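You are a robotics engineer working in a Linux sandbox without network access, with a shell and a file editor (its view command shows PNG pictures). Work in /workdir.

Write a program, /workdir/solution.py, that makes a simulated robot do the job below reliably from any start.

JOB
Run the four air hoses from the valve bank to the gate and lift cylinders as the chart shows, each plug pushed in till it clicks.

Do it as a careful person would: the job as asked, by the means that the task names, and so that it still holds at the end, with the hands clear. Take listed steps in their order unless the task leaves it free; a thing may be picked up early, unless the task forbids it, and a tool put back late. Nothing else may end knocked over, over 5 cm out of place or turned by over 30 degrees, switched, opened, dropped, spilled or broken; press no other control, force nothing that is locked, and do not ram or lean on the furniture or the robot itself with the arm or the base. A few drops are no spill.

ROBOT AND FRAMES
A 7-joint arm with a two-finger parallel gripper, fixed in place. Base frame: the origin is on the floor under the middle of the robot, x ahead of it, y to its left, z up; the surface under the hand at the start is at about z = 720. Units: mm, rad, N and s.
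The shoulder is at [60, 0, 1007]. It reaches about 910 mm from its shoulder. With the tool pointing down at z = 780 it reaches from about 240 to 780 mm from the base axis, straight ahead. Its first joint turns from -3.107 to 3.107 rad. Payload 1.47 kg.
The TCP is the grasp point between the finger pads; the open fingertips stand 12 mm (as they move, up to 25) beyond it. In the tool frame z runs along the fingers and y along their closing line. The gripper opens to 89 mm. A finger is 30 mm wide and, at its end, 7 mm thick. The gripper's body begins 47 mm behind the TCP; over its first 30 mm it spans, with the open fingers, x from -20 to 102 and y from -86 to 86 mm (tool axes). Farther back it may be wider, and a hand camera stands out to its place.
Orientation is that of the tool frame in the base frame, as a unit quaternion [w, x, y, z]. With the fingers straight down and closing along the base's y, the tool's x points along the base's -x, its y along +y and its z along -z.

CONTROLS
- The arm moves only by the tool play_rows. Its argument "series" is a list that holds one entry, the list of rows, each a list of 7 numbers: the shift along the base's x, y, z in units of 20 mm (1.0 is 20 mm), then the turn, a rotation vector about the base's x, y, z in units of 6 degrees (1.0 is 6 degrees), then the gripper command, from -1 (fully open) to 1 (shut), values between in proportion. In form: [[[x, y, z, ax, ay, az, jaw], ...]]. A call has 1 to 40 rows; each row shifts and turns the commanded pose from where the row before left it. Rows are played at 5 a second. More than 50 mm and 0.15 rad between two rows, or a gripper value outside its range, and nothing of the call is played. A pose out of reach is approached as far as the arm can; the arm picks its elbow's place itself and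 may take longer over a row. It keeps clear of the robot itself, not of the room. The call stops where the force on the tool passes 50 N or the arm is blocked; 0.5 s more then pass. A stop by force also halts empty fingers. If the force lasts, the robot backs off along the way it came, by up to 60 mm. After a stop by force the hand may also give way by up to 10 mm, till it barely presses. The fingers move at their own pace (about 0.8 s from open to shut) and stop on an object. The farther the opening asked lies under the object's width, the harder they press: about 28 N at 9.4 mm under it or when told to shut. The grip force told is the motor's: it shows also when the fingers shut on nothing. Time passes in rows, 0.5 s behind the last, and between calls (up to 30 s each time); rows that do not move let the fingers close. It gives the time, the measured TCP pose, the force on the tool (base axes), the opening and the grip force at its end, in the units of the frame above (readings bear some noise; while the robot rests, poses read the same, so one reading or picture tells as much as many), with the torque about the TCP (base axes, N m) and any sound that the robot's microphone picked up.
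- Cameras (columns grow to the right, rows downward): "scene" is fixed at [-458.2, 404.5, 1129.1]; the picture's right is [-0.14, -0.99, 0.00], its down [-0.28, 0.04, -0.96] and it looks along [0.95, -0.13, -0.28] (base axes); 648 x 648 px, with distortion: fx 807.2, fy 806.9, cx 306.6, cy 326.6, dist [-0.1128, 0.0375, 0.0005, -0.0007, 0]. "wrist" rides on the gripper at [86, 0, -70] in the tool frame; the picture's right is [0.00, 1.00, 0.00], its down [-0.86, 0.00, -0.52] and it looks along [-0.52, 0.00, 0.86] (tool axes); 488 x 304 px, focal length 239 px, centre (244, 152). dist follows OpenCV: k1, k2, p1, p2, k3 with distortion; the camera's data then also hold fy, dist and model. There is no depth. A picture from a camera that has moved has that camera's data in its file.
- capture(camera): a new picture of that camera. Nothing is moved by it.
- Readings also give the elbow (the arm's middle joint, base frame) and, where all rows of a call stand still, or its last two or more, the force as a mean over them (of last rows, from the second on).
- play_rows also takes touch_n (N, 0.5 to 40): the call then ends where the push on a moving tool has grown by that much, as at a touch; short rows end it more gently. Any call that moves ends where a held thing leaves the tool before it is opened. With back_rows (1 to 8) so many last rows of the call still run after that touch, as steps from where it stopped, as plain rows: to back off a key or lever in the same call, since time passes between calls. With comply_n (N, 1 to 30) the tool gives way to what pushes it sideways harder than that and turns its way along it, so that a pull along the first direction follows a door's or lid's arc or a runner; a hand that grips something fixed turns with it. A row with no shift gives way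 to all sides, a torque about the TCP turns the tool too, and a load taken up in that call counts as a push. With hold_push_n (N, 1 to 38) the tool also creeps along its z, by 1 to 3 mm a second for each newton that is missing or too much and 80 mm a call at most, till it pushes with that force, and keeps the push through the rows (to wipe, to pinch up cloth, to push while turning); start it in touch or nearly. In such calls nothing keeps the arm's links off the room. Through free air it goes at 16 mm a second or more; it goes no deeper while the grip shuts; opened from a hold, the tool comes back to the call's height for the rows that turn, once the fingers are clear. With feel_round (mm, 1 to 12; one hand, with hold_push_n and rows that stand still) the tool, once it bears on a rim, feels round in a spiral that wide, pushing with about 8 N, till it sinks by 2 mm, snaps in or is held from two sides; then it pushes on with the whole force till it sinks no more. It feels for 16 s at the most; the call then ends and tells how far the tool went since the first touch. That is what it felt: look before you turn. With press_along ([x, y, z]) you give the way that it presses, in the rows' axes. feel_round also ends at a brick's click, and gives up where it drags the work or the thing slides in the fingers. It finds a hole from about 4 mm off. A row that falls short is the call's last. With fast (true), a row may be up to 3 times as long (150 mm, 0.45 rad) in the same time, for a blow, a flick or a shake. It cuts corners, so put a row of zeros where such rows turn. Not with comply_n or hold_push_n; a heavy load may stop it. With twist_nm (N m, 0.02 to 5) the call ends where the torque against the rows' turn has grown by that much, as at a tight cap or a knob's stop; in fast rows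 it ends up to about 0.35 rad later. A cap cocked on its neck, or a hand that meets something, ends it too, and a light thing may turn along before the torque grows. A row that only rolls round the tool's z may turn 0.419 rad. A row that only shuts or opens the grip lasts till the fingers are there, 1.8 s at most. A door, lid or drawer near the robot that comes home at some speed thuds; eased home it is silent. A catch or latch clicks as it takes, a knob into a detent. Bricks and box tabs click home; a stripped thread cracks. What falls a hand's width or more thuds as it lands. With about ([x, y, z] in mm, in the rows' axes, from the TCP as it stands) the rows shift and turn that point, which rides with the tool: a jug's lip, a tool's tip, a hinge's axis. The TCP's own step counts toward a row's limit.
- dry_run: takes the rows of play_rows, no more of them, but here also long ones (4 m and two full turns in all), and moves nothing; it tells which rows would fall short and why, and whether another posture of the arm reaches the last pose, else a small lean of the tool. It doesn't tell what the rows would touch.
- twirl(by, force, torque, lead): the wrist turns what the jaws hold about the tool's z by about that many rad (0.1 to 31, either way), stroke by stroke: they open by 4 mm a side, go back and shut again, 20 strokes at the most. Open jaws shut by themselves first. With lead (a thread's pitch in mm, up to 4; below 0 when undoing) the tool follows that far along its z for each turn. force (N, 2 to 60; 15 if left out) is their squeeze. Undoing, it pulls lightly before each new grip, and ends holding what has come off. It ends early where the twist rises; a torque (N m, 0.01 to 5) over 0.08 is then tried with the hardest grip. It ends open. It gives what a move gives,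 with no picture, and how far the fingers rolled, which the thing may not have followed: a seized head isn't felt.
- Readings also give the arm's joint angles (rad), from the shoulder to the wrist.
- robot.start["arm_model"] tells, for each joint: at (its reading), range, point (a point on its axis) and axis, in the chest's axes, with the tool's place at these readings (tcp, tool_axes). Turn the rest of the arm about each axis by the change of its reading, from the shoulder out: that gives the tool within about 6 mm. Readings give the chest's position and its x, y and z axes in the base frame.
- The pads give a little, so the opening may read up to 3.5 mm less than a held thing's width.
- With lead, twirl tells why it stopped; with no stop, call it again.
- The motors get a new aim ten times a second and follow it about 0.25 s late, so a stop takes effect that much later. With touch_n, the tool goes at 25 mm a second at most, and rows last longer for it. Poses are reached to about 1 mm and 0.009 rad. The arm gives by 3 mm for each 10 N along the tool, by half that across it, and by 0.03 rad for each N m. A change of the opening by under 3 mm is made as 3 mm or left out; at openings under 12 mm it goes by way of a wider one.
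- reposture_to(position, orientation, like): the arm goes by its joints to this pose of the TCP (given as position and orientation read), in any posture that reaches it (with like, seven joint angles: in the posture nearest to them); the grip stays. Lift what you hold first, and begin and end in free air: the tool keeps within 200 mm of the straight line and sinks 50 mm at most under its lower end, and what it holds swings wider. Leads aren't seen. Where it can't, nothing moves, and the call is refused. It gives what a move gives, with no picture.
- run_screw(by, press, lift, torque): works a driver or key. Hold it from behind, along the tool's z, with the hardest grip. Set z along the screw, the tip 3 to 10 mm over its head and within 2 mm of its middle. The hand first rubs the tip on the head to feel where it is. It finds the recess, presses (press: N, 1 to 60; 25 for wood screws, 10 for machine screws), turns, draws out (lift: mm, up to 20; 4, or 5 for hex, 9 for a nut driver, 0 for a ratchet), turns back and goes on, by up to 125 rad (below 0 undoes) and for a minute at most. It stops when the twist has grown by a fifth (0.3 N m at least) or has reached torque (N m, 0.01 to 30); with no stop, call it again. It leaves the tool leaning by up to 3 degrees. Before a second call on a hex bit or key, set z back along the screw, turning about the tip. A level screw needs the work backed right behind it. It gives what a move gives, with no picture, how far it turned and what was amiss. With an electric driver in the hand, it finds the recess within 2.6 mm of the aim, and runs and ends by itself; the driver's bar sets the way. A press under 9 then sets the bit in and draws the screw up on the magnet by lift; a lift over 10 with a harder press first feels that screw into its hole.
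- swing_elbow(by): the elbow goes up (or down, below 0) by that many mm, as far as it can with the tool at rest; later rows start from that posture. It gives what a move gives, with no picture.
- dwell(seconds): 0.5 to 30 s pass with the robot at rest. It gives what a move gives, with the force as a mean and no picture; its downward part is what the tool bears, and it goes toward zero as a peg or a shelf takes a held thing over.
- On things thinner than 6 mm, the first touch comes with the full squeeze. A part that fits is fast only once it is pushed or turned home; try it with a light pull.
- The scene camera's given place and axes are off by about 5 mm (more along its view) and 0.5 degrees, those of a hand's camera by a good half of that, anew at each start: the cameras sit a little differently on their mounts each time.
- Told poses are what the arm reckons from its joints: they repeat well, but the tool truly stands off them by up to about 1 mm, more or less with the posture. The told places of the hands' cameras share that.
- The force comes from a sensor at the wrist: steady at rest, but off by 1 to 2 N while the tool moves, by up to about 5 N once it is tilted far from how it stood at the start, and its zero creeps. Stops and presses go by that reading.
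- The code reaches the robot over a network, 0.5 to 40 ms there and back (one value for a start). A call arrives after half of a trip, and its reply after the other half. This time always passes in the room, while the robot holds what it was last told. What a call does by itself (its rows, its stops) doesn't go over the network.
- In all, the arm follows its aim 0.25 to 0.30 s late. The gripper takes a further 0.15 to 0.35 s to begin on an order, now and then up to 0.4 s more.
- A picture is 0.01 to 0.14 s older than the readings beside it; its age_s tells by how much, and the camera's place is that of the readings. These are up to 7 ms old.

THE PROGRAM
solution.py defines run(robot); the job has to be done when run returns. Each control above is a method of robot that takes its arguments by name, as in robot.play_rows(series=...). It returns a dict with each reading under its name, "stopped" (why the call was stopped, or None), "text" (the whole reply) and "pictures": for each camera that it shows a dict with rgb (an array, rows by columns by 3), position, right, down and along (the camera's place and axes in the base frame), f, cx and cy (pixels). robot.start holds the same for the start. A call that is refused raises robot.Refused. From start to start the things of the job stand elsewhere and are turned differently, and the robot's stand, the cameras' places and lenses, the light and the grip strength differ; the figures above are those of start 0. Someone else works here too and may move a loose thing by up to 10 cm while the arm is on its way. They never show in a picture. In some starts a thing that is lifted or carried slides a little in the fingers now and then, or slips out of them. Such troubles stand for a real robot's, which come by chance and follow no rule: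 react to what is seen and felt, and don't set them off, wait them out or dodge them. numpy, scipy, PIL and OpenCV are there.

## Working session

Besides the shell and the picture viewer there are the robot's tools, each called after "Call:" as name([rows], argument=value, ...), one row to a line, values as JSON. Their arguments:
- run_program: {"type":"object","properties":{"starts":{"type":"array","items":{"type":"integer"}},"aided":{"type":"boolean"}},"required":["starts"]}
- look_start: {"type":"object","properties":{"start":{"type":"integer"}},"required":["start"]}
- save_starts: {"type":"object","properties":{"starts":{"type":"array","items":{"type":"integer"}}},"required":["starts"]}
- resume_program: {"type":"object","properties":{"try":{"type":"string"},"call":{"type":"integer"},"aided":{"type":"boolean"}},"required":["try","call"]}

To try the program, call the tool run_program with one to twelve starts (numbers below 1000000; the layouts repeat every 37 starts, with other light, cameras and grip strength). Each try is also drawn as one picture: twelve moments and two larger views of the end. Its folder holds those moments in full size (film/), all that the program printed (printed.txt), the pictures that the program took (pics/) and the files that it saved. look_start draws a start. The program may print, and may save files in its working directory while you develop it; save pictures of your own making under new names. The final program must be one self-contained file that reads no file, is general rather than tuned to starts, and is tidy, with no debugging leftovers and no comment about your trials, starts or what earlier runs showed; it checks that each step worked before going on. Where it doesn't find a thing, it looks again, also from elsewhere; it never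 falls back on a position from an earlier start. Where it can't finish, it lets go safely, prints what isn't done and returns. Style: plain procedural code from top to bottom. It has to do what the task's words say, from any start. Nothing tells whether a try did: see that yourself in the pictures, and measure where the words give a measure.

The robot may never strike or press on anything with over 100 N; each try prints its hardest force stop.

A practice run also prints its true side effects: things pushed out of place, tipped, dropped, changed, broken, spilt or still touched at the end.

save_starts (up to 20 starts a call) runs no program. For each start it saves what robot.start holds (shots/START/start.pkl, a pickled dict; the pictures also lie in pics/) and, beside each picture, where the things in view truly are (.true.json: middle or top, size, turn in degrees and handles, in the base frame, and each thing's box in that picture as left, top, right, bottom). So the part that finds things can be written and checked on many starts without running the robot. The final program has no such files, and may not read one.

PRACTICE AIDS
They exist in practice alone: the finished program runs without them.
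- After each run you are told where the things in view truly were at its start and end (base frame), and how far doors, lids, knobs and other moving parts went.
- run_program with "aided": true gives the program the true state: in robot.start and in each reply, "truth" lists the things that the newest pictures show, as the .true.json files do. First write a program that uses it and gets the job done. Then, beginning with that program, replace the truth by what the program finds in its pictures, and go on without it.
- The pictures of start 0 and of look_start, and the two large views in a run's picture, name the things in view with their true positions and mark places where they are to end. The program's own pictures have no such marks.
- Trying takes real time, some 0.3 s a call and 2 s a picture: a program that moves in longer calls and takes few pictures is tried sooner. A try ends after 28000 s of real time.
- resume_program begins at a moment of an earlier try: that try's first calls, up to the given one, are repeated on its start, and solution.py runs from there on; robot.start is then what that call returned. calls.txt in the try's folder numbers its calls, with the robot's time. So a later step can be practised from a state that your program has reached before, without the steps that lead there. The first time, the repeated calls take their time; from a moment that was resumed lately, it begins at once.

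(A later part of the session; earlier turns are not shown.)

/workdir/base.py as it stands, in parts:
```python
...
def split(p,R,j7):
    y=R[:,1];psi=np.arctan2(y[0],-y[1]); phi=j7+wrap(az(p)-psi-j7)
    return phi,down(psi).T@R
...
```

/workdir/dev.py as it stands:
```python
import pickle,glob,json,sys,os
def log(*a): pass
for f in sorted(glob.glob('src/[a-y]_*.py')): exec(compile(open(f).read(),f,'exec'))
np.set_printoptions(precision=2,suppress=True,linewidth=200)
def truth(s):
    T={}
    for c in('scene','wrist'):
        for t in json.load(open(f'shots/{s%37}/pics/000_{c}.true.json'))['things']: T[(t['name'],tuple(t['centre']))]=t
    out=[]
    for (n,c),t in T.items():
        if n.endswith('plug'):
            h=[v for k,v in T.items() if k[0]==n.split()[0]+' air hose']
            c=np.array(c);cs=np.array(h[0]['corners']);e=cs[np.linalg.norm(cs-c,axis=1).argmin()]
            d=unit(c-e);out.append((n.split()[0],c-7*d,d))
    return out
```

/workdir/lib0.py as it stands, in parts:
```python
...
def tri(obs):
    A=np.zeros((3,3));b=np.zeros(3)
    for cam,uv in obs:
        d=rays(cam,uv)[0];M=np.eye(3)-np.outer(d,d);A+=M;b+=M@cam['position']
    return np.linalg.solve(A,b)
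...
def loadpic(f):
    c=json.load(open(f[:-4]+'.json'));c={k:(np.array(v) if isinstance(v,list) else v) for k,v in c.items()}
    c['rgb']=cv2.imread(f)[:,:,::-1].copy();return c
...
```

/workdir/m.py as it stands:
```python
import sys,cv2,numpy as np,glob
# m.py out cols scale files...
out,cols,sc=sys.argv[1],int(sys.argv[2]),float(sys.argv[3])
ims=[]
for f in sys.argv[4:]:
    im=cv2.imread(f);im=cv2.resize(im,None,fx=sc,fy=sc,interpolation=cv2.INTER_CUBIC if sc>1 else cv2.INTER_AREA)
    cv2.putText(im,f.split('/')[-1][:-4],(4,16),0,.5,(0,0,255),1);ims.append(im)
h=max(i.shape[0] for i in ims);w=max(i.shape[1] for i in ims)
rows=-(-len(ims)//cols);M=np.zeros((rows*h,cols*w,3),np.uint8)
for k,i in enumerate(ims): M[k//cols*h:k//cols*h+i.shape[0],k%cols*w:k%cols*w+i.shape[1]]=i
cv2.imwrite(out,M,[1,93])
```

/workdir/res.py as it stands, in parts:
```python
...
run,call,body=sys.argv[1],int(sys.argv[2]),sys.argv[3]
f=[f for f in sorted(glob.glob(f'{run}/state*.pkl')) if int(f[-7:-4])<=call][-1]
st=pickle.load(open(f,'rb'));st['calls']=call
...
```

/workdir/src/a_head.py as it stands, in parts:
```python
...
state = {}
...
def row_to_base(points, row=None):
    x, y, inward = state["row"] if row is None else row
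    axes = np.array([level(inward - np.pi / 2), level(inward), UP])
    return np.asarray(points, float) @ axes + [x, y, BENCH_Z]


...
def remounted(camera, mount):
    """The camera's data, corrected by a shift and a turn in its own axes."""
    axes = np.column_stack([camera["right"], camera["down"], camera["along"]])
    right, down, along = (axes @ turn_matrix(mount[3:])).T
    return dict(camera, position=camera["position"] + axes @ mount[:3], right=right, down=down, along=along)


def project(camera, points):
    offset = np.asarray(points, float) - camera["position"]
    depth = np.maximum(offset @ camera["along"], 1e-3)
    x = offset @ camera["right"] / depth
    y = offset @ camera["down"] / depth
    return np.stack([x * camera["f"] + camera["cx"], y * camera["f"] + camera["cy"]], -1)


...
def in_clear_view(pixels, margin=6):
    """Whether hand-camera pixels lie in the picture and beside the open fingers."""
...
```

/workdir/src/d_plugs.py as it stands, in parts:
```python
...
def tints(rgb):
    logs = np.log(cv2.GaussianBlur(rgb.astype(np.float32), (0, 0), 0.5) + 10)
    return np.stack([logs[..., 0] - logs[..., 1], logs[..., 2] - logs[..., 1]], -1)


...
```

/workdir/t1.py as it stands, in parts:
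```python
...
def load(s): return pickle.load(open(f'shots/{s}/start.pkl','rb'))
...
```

```bash
cd /workdir; for d in runs/019_*; do echo $d $(cat $d/printed.txt | tail -2); grep -h "===\|TROUBLE\|short" $d/log.txt | cut -c1-170 | sed 's/=== //' | awk '{printf "%s; ", $0} END {print ""}'; done
```

```text
runs/019_start13 done 8
draw blue 36.0 20; connect blue 69.6 44; connect blue 116.3 73; connect green 159.6 104; connect green 205.5 136; draw red 255.2 172; TROUBLE the hand fell 200 mm short (stopped in row 18: the arm was blocked (arm near the robot's body); the commanded pose is now the measured one) 273.9 183 stopped in r; draw red 301.5 204; connect red 352.3 238; connect red 399.9 269; draw yellow 462.6 313; connect yellow 515.1 345; connect yellow 563.0 376;    short [-409.9 -177.8  145. ] 94.0 [ 3.1 -0.6 -0.9  2.6 -0.9  1.   0.4] None; TROUBLE the hand fell 51 mm short (out of reach) 574.9 383 None [-361.6 -129.3  140.1] [ 1.6 -0.1  0.3  2.5  0.2  0.7 -0.9]; connect yellow 585.2 392;    short [-409.4 -177.2  145. ] 31.0 [ 0.6  1.   1.8  2.5 -1.4  1.4  0.4] None; 
runs/019_start19 done 8
connect blue 43.2 22; connect blue 92.9 55; draw green 144.7 91; connect green 185.2 115; connect green 245.4 150;    short [-233.3 -142.2  145. ] 32.0 [-0.1  0.7  2.1  2.7 -1.2  0.9  0. ] None; draw yellow 310.9 194; draw red 366.8 227; connect red 416.9 257; connect red 469.6 292; connect yellow 533.5 332; draw yellow 581.0 362;    short [-352.2 -183.6  145. ] 118.0 [ 2.8 -0.4 -0.7  2.6 -0.4  0.5 -0.9] None; connect yellow 637.0 393; connect yellow 690.9 424; 
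runs/019_start2 done 8
connect blue 38.9 20; draw green 89.1 53; connect blue 125.2 79; connect blue 158.3 103; connect green 205.1 134; TROUBLE there is no room for the fingers at the green plug 210.4 138 None [ 170.6 -120.4  134.4] [ 0.5  0.2 -0.5  2.2 -0.2  0.6  1.1]; connect green 226.8 153; TROUBLE there is no room for the fingers at the green plug 232.2 157 None [ 171.8 -122.2  134.6] [ 0.4  0.2 -0.4  2.2 -0.2  0.6  1.1]; lay_out green 262.0 183; lay_out green 341.0 233; connect green 406.3 265; lay_out green 457.3 304; lay_out green 533.0 350; connect green 597.7 383; connect green 646.3 415; draw red 697.0 454; draw yellow 747.8 487; connect red 799.7 522; connect red 848.5 554; connect yellow 902.8 591; connect yellow 945.9 622; connect yellow 998.7 654; 
runs/019_start25 done 4
draw blue 30.5 20; connect blue 65.2 44; connect blue 115.2 74; connect green 160.4 106; connect green 206.8 136; TROUBLE the green plug has moved 218.0 146 None [-213.4  -78.4   51.3] [-0.2 -0.1 -0.3  2.9 -0.1  0.4 -1.6]; connect green 230.2 156; TROUBLE the green plug has moved 238.3 163 None [-213.3  -78.5   50.9] [-0.6 -0.1  0.2  2.9  0.1  0.4 -1.7]; connect green 252.2 173; draw yellow 308.5 213; lay_out yellow 369.1 257; connect yellow 449.7 302; TROUBLE the yellow plug has moved 461.0 311 None [-22.5 125.9  51.6] [-0.3  0.6 -0.3  1.8  0.3  0.7  0.5]; connect yellow 481.0 327; TROUBLE the yellow plug has moved 490.5 335 None [-22.6 125.7  51.9] [-0.5  0.6 -0.1  1.8  0.1  0.7  0.6]; connect yellow 510.1 351; TROUBLE the yellow plug has moved 520.6 359 None [-21.5 125.2  52. ] [-0.5  0.6 -0.1  1.8  0.1  0.7  0.6]; lay_out yellow 555.0 387; TROUBLE the yellow plug has moved 563.4 394 None [-22.  125.2  51.5] [-0.3  0.6 -0.3  1.8  0.3  0.8  0.5]; connect yellow 582.3 410; TROUBLE the yellow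 plug has moved 594.0 420 None [-22.  125.2  50.9] [-0.5  0.6 -0.1  1.8  0.1  0.7  0.6]; lay_out yellow 624.8 448; lay_out yellow 702.6 494; TROUBLE the yellow plug has moved 711.0 501 None [-22.6 125.6  51.3] [-0.3  0.6 -0.4  1.8  0.3  0.8  0.5]; pull_clear red 744.0 529;    short [-434.  -125.4  177.9] 18.0 [-1.  -2.   0.9  2.9  1.2  2.  -0.7] None; lay_out red 797.2 566;    short [234.8 108.  145. ] 138.0 [-3.1 -1.2  1.6  1.8  1.5  1.5 -0.5] None;    short [173.5 163.9 133.9] 110.0 [-3.1 -1.3  1.6  1.7  1.6  1.5 -0.4] None; TROUBLE the red plug is not where it was seen 803.6 570 None [112.4  73.5 149.5] [-3.1 -1.3  1.6  1.7  1.6  1.6 -0.4];    short [ 200.  -100.4  314.3] 231.0 [-3.1 -1.2  1.6  1.7  1.5  1.6 -0.4] None;    short [-434.  -125.4  177.9] 17.0 [-1.  -2.   0.9  2.9  1.2  2.1 -0.7] None; pull_clear yellow 836.2 598;    short [-491.6  -88.2  134.9] 88.0 [-1.  -2.   0.9  2.9  1.2  2.1 -0.7] None; TROUBLE the hand fell 60 mm short (out of reach) 850.8 608 None [-414.9  -75.5   91.4] [-1.1 -1.7  1.4  2.8  1.4  1.8  0.3]; pull_clear yellow 887.4 637; draw yellow 929.5 666; lay_out red 986.2 708; 
runs/019_start5 done 8
draw blue 43.3 23; draw green 81.4 49; connect blue 113.1 71; connect blue 165.3 107; draw green 207.8 139; connect green 241.3 163; connect green 276.6 189; connect green 325.0 222; draw red 375.9 259; connect red 426.2 289; connect red 479.4 322; draw yellow 530.3 359; connect yellow 580.3 393; connect yellow 628.2 424; 
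runs/019_start7 done 4
draw green 38.0 20; connect blue 74.0 43; connect blue 122.4 73; connect green 171.8 107; connect green 216.9 138; draw red 266.0 173; draw yellow 314.9 203; connect yellow 366.2 234; TROUBLE the yellow plug has moved 377.1 243 None [-38.7 150.2  51. ] [ 0.6  0.8 -0.1  1.5  0.1  0.9  0.8]; connect yellow 400.1 260; TROUBLE the yellow plug has moved 411.8 270 None [-38.2 150.2  51.8] [ 0.7  0.8 -0.3  1.5  0.2  0.9  0.7]; connect yellow 432.4 286; TROUBLE the yellow plug has moved 441.4 294 None [-38.4 150.1  51.2] [ 0.7  0.8 -0.2  1.5  0.2  0.9  0.8]; connect red 472.8 322; TROUBLE there is no room for the fingers at the red plug 478.5 326 None [-149.2   98.   134.6] [ 1.1  0.4 -0.4  1.9 -0.1  0.8  1.5]; connect red 510.3 353; TROUBLE there is no room for the fingers at the red plug 516.1 357 None [-149.    98.7  134.3] [ 1.   0.4 -0.3  1.9 -0.2  0.8  1.5]; lay_out red 548.1 384; lay_out yellow 631.1 431; lay_out yellow 714.1 476; TROUBLE the yellow plug has moved 723.7 483 None [-27.4 140.   51.2] [ 0.7  0.8 -0.2  1.6  0.2  0.8  0.9]; connect yellow 745.0 499; TROUBLE the yellow plug has moved 755.5 509 None [-27.8 138.8  51.3] [ 0.7  0.8 -0.2  1.6  0.2  0.8  0.8]; lay_out red 789.7 537; connect red 859.8 574; TROUBLE there is no room for the fingers at the red plug 865.8 578 None [-154.   111.7  133. ] [ 1.1  0.4 -0.3  1.9 -0.2  0.8  1.4]; lay_out red 898.5 605; TROUBLE there is no room for the fingers at the red plug 905.1 609 None [-154.2  112.3  133.9] [ 1.   0.4 -0.2  1.9 -0.2  0.8  1.4]; lay_out yellow 939.2 637; TROUBLE the yellow plug is not where it was seen 948.1 641 None [-407.   -63.3  133.3] [ 1.   0.1  0.2  2.3  0.3  0.8 -1.9]; lay_out yellow 978.0 667; TROUBLE the yellow plug has moved 987.8 675 None [-46.9 169.   51.6] [ 0.7  0.8 -0.2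  1.4  0.2  0.9  0.7]; connect red 1008.3 691; TROUBLE there is no room for the fingers at the red plug 1015.2 695 None [-154.4  112.8  133. ] [ 1.   0.4 -0.2  1.9 -0.2  0.8  1.4]; 
```

```bash
cd /workdir && cat > pan.py <<'E'
# pan.py out cols run[:from:to]... : top-down mosaics of each survey in a run
exec(open('dev.py').read())
from lib0 import loadpic
def load_run(run):
    pics=sorted(glob.glob(f'{run}/pics/*_wrist.png'),key=lambda f:int(os.path.basename(f).split('_')[0]))[1:]
    sts=sorted(glob.glob(f'{run}/state*.pkl'),key=lambda f:int(os.path.basename(f)[5:-4]))
    last=pickle.load(open(sts[-1],'rb'))
    out=[]
    for p,s in zip(pics,sts):
        c=remounted(loadpic(p),last['mount']);c['st']=pickle.load(open(s,'rb'));c['name']=str(c['st']['calls']);c['file']=p;out.append(c)
    state.clear();state.update(last)
    return out
def mosaic(cams,res=2.5,u0=-620,u1=460):
    n,u=np.mgrid[290:-270:-res,u0:u1:res]
    P=row_to_base(np.stack([u,n,0*u+4],-1));best=np.full(u.shape,1e9);im=np.zeros(u.shape+(3,),np.uint8)
    for c in cams:
        px=project(c,P);d=np.hypot(*(P-c['position'])[...,:2].transpose(2,0,1))+1e9*~in_clear_view(px,1)
        w=cv2.remap(c['rgb'][:,:,::-1].copy(),px[...,0].astype('f4'),px[...,1].astype('f4'),cv2.INTER_LINEAR)
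        m=d<best;im[m]=w[m];best=np.minimum(best,d)
    cv2.putText(im,cams[0]['name'],(4,14),0,.5,(0,0,255),1)
    return im
def surveys(cams):
    groups=[];prev=-9
    for i,c in enumerate(cams):
        if i>=6 and abs(c['position'][2]-1120)<6:
            if i==prev+1 and len(groups[-1])<6: groups[-1].append(c)
            else: groups.append([c])
            prev=i
    return groups
if __name__=='__main__':
    ims=[]
    for run in sys.argv[3:]:
        run,*lim=run.split(':');groups=surveys(load_run(run))
        if lim: groups=[g for g in groups if int(lim[0])<=int(g[-1]['name'])+12 and int(g[0]['name'])<=int(lim[1])]
        for g in groups:
            im=mosaic(g);cv2.putText(im,run.split('start')[1],(60,14),0,.5,(0,255,255),1);ims.append(im)
    cols=int(sys.argv[2]);ims+=[ims[0]*0]*(-len(ims)%cols)
    cv2.imwrite(sys.argv[1],np.vstack([np.hstack(ims[i:i+cols]) for i in range(0,len(ims),cols)]))
E
python3 pan.py v/a.png 3 runs/019_start7:170:235 runs/019_start25:210:305 runs/019_start2:130:385; grep -h "hover" runs/019_start7/log.txt runs/019_start25/log.txt | awk '{printf "%s | ", $0}' | sed 's/hover//g'; grep -B3 -A3 -h "50 N\|force" runs/019_start{5,7,19}/calls.txt | grep -i "stop" | cut -c1-260 | head
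```

```text
 [ 0.4 -0.3  0. ] -0.1 0.87 |  [0.2 0.3 0. ] -0.4 0.76 |  [ 0.1 -0.3  0. ] 0.0 0.93 |  [-0.1  0.5  0. ] 0.1 0.64 |  [ 0.4 -0.1  0. ] -0.4 0.84 |  [0.8 0.1 0. ] -0.3 0.93 |  [0.5 0.1 0. ] -0.0 0.91 |  [0.4 0.4 0. ] 0.3 0.59 |  [-0.1 -0.   0. ] 0.7 0.59 |  [-0.  -0.1  0. ] 0.4 0.6 |  [ 0.1 -0.4 -0. ] 0.6 0.94 |  [ 0.8 -0.7  0. ] 0.4 0.81 |  [-0.2  0.2  0. ] 0.4 0.58 |  [-0.4 -0.1  0. ] 0.4 0.58 |  [ 0.7 -0.   0. ] 0.2 0.91 |  [-0.1 -0.1  0. ] 0.4 0.58 |  [ 0.2 -0.4  0. ] -0.4 0.84 |  [-0.1 -0.1  0. ] -0.4 0.87 |  [ 0.2 -0.3  0. ] 0.2 0.8 |  [-0.3 -0.2  0. ] -0.6 0.7 |  [-0.3 -0.3  0. ] 0.3 0.59 |  [-0.3 -0.2  0. ] 0.2 0.6 |  [ 0.1 -0.2  0. ] 0.2 0.61 |  [ 0.3 -0.2  0. ] 0.1 0.74 |  [-1.2  0.3  0. ] 3.3 0.8 |  [-0.2  0.2  0. ] -0.1 0.53 |  [-0.   0.4  0. ] -0.1 0.54 |  [-0.5 -0.2  0. ] 0.3 0.46 |  [-0.8 -0.3  0. ] 0.1 0.46 |  [0.1 0.4 0. ] 0.8 0.46 |  [-1.1  0.1  0. ] 4.3 0.79 |  [0.  0.4 0. ] -0.4 0.52 |  [-0.3 -0.4  0. ] 2.1 0.76 |  [-0.1 -0.1  0. ] 0.9 0.81 | 
```

View /workdir/v/a.png

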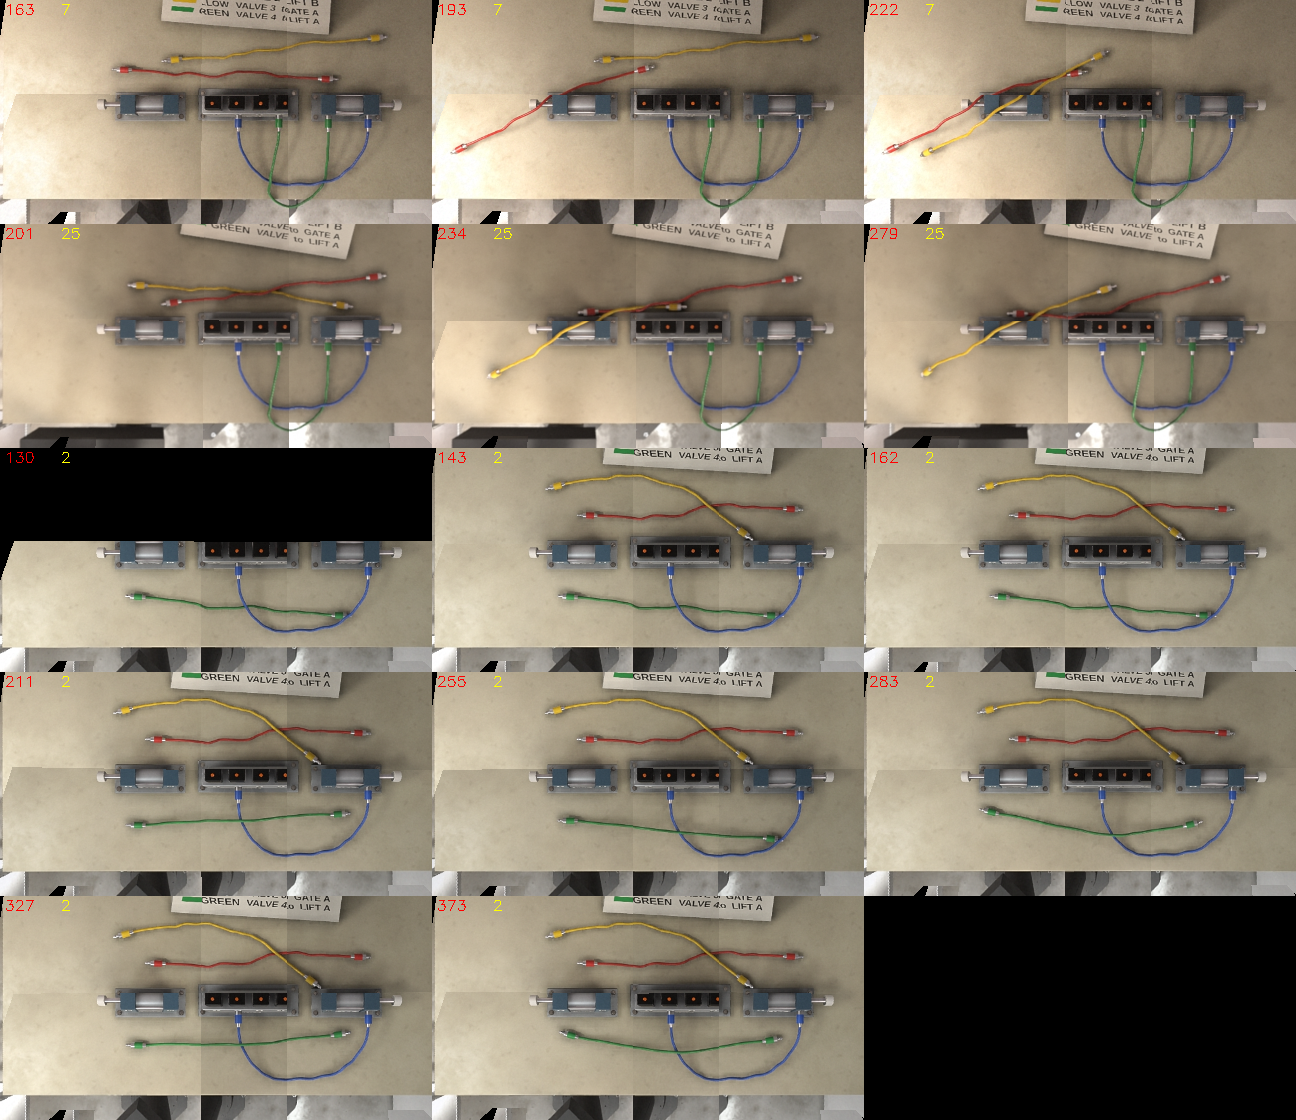

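```bash
cd /workdir && cat > pick.py <<'E'
# pick.py out cols scale run:call ... : wrist pictures taken at (or just before) these calls
import sys,glob,os,subprocess
fs=[]
for a in sys.argv[4:]:
    run,call=a.split(':');run='runs/'+run
    pics=sorted(glob.glob(f'{run}/pics/*_wrist.png'),key=lambda f:int(os.path.basename(f).split('_')[0]))[1:]
    sts=sorted(int(os.path.basename(f)[5:-4]) for f in glob.glob(f'{run}/state*.pkl'))
    fs.append([p for p,s in zip(pics,sts) if s<=int(call)][-1])
subprocess.run(['python3','m.py']+sys.argv[1:4]+fs)
E
python3 pick.py v/a.png 3 1 019_start7:243 019_start25:146 019_start25:311 019_start7:326 019_start2:138 019_start25:394; head -c 600 runs/019_start5/calls.txt; echo; grep -h "push" runs/019_start{5,7,19}/log.txt | cut -c8-120 | sed 's/  */ /g' | awk '{printf "%s | ", $0} END {print ""}' | cut -c1-3500
```

```text
1 5.2 s play_rows
2 5.2 s capture
3 7.4 s play_rows
4 7.4 s capture
5 10.8 s play_rows
6 10.8 s capture
7 13.8 s play_rows
8 13.8 s capture
9 17.4 s play_rows
10 17.4 s capture
11 21.5 s play_rows
12 21.6 s capture
13 23.5 s play_rows
14 23.6 s capture
15 32.1 s play_rows
16 33.5 s play_rows
17 33.5 s capture
18 38.7 s play_rows
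19 38.8 s capture
20 41.5 s play_rows
21 41.5 s capture
22 43.3 s play_rows
23 43.3 s capture
24 48.0 s play_rows
25 48.0 s capture
26 49.6 s play_rows
27 49.6 s capture
28 52.1 s play_rows
29 53.1 s play_rows
30 53.9 s play_rows
31 55.0 s play_rows
32 55.7 s play_rows
 lift B 10.1 [ 8.1 -0.8 0.3] [-0.3 -0.4 0.2] None 15.6 |  lift B -2.1 [21.1 -1.3 -2.2] [-1.4 0.2 0.3] snap 15.6 |  valve 2 12.8 [ 5.9 -0.4 -0.4] [ 0. -0.1 0.1] None 15.6 |  valve 2 -0.0 [19.7 -0.3 -2.5] [0.5 0.3 1.4] snap 15.6 |  lift A 11.1 [ 6.8 -0.9 0.9] [-0.1 -0. 0. ] None 16.1 |  lift A -1.0 [19.8 -0.5 -1. ] [-0.6 0.1 0. ] snap 16.1 |  valve 4 12.5 [ 5.4 -1.3 0.4] [-0.1 -0.5 -0.1] None 15.6 |  valve 4 0.3 [19.1 -1.2 -3.8] [-0.2 -0.2 0.2] snap 15.6 |  valve 1 10.2 [ 7.4 -0.8 -0.4] [-0.1 -0.3 -0.3] None 15.6 |  valve 1 2.8 [15.6 -0.8 -1.9] [-0.2 0. 1.5] None 15.6 |  valve 1 -2.6 [21.7 -0.8 -1.3] [-32.7 -1.7 -12.2] snap 15.6 |  gate B 11.6 [ 5.8 -0.8 0.3] [-0.3 -0.7 0.3] None 15.6 |  gate B -0.5 [18.9 -0.8 -1.5] [-1.4 -0.1 -0.2] snap 15.6 |  valve 3 11.0 [ 6. -1.5 1.1] [-0.1 -1.3 1.3] None 15.6 |  valve 3 -1.5 [19.9 -1. -1.9] [-1.5 -0.1 0.8] snap 15.6 |  gate A 12.3 [ 5.1 -0.5 0.1] [-0.6 -0.9 0.1] None 15.6 |  gate A 0.0 [18.3 -1. -1.7] [-0.8 -0.4 0.4] snap 15.6 |  lift B 11.6 [ 5.9 0.1 -0.1] [-0.4 -0.5 0.4] None 16.0 |  lift B -0.1 [18.7 0.6 -2.5] [-0.6 -0.2 0.3] snap 15.6 |  valve 2 9.8 [ 7.6 0.4 -0.3] [-0.3 0.4 0.2] None 16.0 |  valve 2 2.9 [15.2 0.8 -2.1] [-1. 0.5 1.3] None 15.6 |  valve 2 -3.8 [22.6 0.9 -1. ] [-32.2 -3.8 -9.7] snap 16.0 |  lift A 12.0 [ 6.4 -0.6 0.3] [-0.5 -0.5 0.4] None 16.0 |  lift A -0.1 [19.3 0.1 -1.5] [-1. -0.1 0.5] snap 16.0 |  valve 4 9.3 [ 8.3 0.9 -0.3] [-1.4 0.3 0.3] None 15.6 |  valve 4 -1.9 [20.3 0.5 -1.3] [-1.1 0.3 1.2] snap 15.6 |  lift B 11.7 [ 5.9 -0.2 -0.1] [-1. 0.3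 -0.1] None 15.6 |  lift B 0.3 [18. 0.4 -1.4] [-1.1 0.2 0.5] snap 15.6 |  valve 2 9.8 [ 7.9 0.5 -0.8] [-0.8 0.4 -0.6] None 15.6 |  valve 2 -2.4 [20.9 0.2 -3.2] [-1.1 0.7 0.3] snap 15.6 |  lift A 12.5 [ 5.3 -0.4 -0.3] [-0.8 -0.5 -0.7] None 16.0 |  lift A 7.0 [12. -0.1 -2.7] [-1.1 0. 0.7] None 15.6 |  lift A -0.9 [20.8 -0.1 -1.2] [-32.9 -5.9 -6.4] snap 16.0 |  valve 4 11.5 [ 5.8 0.7 -0.5] [-0.6 0.5 0.5] None 15.6 |  valve 4 -1.0 [19.8 0. -3.4] [-1.7 0.8 0.7] snap 15.6 |  valve 1 10.9 [ 6.5 -0.2 -0. ] [-1.7 0.1 0.2] None 16.0 |  valve 1 -0.0 [18.3 -0.2 -1.7] [-1.9 0.3 0.9] snap 15.6 |  gate B 12.1 [ 5.2 -0.6 -0.6] [-0.8 0.2 -0.1] None 15.6 |  gate B 6.5 [11.6 0.3 -2.2] [-1.3 -0.3 1.2] None 15.6 |  gate B -1.8 [20.6 0.2 -0.5] [-31.8 4.8 -3.3] snap 16.0 |  valve 3 12.8 [4.7 0.1 1.2] [-0.7 0.9 0.3] None 16.0 |  valve 3 0.5 [18.1 0.3 -1.3] [-1.2 0.5 0.4] snap 16.0 |  gate A 10.9 [6.8 0.3 1.2] [-1. 0.7 -0.4] None 16.0 |  gate A 2.7 [16.5 0.7 -2.6] [-1.1 0.5 0.2] None 16.0 |  gate A -1.2 [20.7 0.2 -2.2] [-31.7 7.9 -6.1] snap 16.0 | 
```

View /workdir/v/a.png

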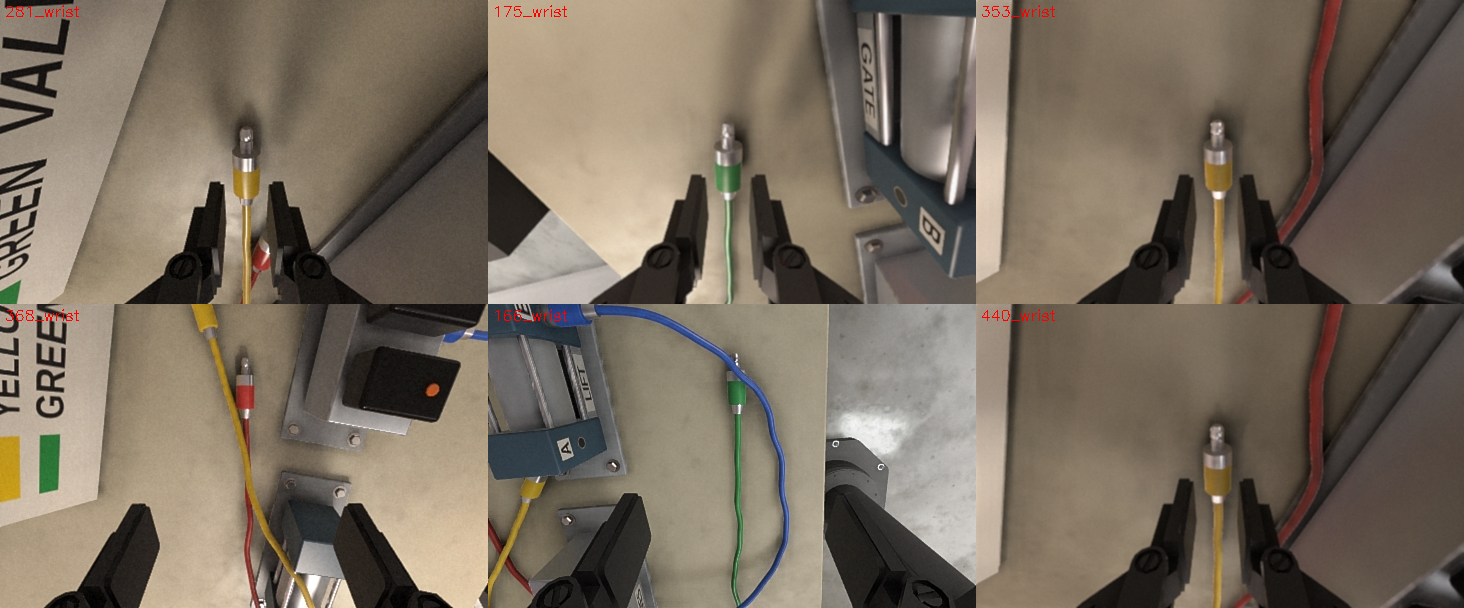

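```bash
cd /workdir && cat > t13.py <<'E'
import sys;sys.argv=['x']
exec(open('pan.py').read().split("if __name__")[0])
for run,call,px in(('019_start7',241,(246,182)),('019_start7',243,(246,182)),('019_start25',146,(240,180)),('019_start25',311,(242,178))):
    cams=load_run('runs/'+run);c=[c for c in cams if c['st']['calls']<=call][-1]
    t=tints(c['rgb'])-state['bench tint']
    print(run,call,state['bench tint'],c['rgb'][px[1],px[0]],t[px[1]-6:px[1]+6,px[0]-6:px[0]+6].reshape(-1,2).mean(0),'bench',c['rgb'][80,300],t[60:100,280:320].reshape(-1,2).mean(0))
E
python3 t13.py; grep -A12 "=== draw red 255" runs/019_start13/log.txt | cut -c1-330; grep -B3 -A22 "=== connect yellow 533" runs/019_start19/log.txt | grep -v "push\|heard\|gap" | cut -c1-220;  grep -h "in hand" runs/019_start{2,5,13,19}/log.txt | sed 's/.*\[(\(.*\))\]/\1/' | tr '\n' ' '; grep -h "   gap" runs/019_start{13,19}/log.txt | cut -c8- | tr '\n' ' '
```

```text
019_start7 241 [ 0.09 -0.16] [163 125  37] [ 0.13 -0.43] bench [135 121  97] [ 0.02 -0.02]
019_start7 243 [ 0.09 -0.16] [200 172 118] [ 0.1  -0.46] bench [99 89 76] [ 0.01 -0.  ]
019_start25 146 [ 0.1  -0.17] [103 131  92] [-0.4 -0.2] bench [125 112  92] [ 0.01 -0.01]
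019_start25 311 [ 0.1  -0.17] [134 106  53] [ 0.13 -0.53] bench [113  99  81] [ 0.02 -0.01]
=== draw red 255.2 172
close red [-216.9  104.     6.2] [179.   -5.2] 0.92
hover [-0.3  0.3 -0. ] -359.4 0.89
grip 0.3 [ 2.  -0.1 18.9] 15.6 [0.1, 0.0, 0.0]
TROUBLE the hand fell 200 mm short (stopped in row 18: the arm was blocked (arm near the robot's body); the commanded pose is now the measured one) 273.9 183 stopped in row 18: the arm was blocked (arm near the robot's body); the commanded pose is now the measured one [-480.9  154.5  129.4] [ 1.9  0.9  0.2  1.  -0.2  1.1 -1.1]
   put down -431.70961396957745 150.0
steps [(125, 'r', 'pull_clear', None), (125, 'y', 'pull_clear', None)]
steps [(88, 'r', 'draw', [-436.0, 150.0]), (92, 'y', 'draw', [-175.0, 160.0]), (100, 'r', 'lay_out', [-436.0, 150.0]), (100, 'r', 'lay_out', [69.0, 126.0])]
=== draw red 301.5 204
close red [-431.2  150.     6.5] [178.6  -5.2] 0.93
hover [-0.1  0.2  0. ] 0.3 0.9
grip 0.7 [ 1.8 -0.6 17.4] 16.0 [0.0, 0.1, 0.0]
   put down -541.0 -81.0
steps [(100, 'y', 'lay_out', [-406.0, -158.0]), (125, 'y', 'pull_clear', [-406.0, -158.0])]
steps [(86, 'y', 'connect', [-19.0, 95.0]), (88, 'y', 'draw', [-406.0, -158.0]), (100, 'y', 'lay_out', [-406.0, -158.0]), (108, 'y', 'lay_out', [-19.0, 95.0])]
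=== connect yellow 533.5 332
close yellow [-18.5  96.1   8.2] [ 3.7 -5.1] 0.85
hover [0.  0.4 0.1] 1.5 0.72
grip 0.6 [ 1.9 -0.1 21.2] 16.0 [-0.5, 0.6, 2.2]
   put down -19.650580227400656 125.0
steps [(100, 'y', 'lay_out', [-405.0, -153.0]), (125, 'y', 'pull_clear', [-405.0, -153.0])]
steps [(88, 'y', 'draw', [-405.0, -153.0]), (96, 'y', 'connect', [-18.0, 127.0]), (100, 'y', 'lay_out', [-405.0, -153.0]), (100, 'y', 'lay_out', [-18.0, 127.0])]
=== draw yellow 581.0 362
   short [-352.2 -183.6  145. ] 118.0 [ 2.8 -0.4 -0.7  2.6 -0.4  0.5 -0.9] None
close yellow [-399.2 -146.6    8.9] [-127.3   -7.2] 0.82
hover [-3.2 -0.6 -0. ] -0.9 0.97
grip 0.2 [ 2.1 -0.2 17.8] 15.6 [-0.1, -0.9, 0.4]
   put down -449.0 -81.0
steps [(100, 'y', 'lay_out', [-463.0, -83.0]), (125, 'y', 'pull_clear', [-463.0, -83.0])]
steps [(76, 'y', 'connect', [-23.0, 131.0]), (100, 'y', 'lay_out', [-463.0, -83.0]), (100, 'y', 'lay_out', [-23.0, 131.0]), (125, 'y', 'pull_clear', [-463.0, -83.0])]
=== connect yellow 637.0 393
close yellow [-22.  131.2   7.4] [16.4 -5. ] 0.87
hover [-0.3  0.4  0. ] -0.1 0.71
grip 0.8 [ 2.2  0.2 18.2] 15.6 [-0.7, 0.6, 2.9]
in hand [ 4.8 -0.5 19.1] 10.0 0.84 [([2.1, -1.1, 18.1], 92)]
[2.4, 0.4, 17.2], 90 [1.2, 0.0, 17.5], 89 [3.2, -0.1, 17.4], 90 [2.2, -0.2, 18.5], 90 [3.2, 0.4, 16.8], 90 [2.9, 0.1, 17.0], 95 [2.4, 0.4, 17.4], 89 [2.9, 0.1, 16.9], 91 [1.1, -0.4, 16.7], 90 [2.5, -0.4, 17.4], 90 [1.6, -0.4, 17.2], 90 [2.4, -0.2, 19.2], 93 [0.9, -0.3, 16.8], 88 [2.3, 0.1, 17.5], 90 [1.3, -0.2, 16.9], 91 [3.7, 0.5, 17.5], 90 [2.2, 0.3, 18.1], 91 [2.8, 0.1, 17.3], 90 [3.6, -0.1, 17.3], 90 [2.5, 0.4, 18.8], 90 [3.3, -0.1, 17.2], 89 [2.7, 0.8, 18.1], 90 [2.7, 0.0, 17.5], 89 [2.9, 0.6, 17.7], 90 [6.9, -1.3, 18.0], 90 [-1.5, -0.5, 18.1], 90 [2.9, -1.1, 17.5], 86 [0.3, -1.4, 18.2], 90 [1.2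, -0.8, 18.3], 90 [2.6, -0.8, 16.1], 83 [2.1, -1.1, 18.1], 92 [0.2, -0.4, 17.7], 90 lift B [-0.2  0.9  0. ] 0.99 valve 2 [-0.   0.3 -0. ] 0.97 lift A [-0.4  0.9 -0. ] 0.93 valve 4 [ 0.   0.5 -0. ] 0.91 valve 1 [-0.1  0.3 -0. ] 0.93 gate B [-0.1  0.4 -0. ] 0.94 valve 3 [-0.3  0.1 -0. ] 0.9 gate A [-0.1  0.3 -0. ] 0.89 gate A [-0.3  0.4 -0. ] 0.88 gate B [-0.5  0.6 -0. ] 0.94 valve 1 [ 0.3  0.6 -0. ] 0.91 valve 2 [0.5 0.7 0. ] 0.99 valve 3 [-0.4  0.6 -0. ] 0.9 valve 4 [-0.1  0.8 -0. ] 0.94 lift A [-0.4  0.6 -0. ] 0.92 lift B [-0.3  0.7  0. ] 0.99 lift B [-0.7  0.5  0. ] 0.99 valve 2 [-0.3  0.6  0. ] 0.98 lift A [-0.8  0.4 -0. ] 0.92 valve 4 [ 0.4 -0.3 -0. ] 0.93 valve 1 [-0.2  0.4 -0. ] 0.93 gate B [ 0.2  0.8 -0. ] 0.93 valve 3 [ 0.   0.3 -0. ] 0.92 gate A [-0.5 -1.  -0. ] 0.89 gate A [ 1.3  0.2 -0. ] 0.88 gate B [ 0.8  0.5 -0. ] 0.93 valve 1 [ 0.3 -0.2 -0. ] 0.92 valve 2 [0.1 0.  0. ] 0.99 valve 3 [ 0.3 -0.7 -0. ] 0.9 valve 4 [ 0.2 -0.7 -0. ] 0.94 lift A [ 0.8 -0.4 -0. ] 0.91 lift B [-0.1 -0.5  0. ] 0.99 
```

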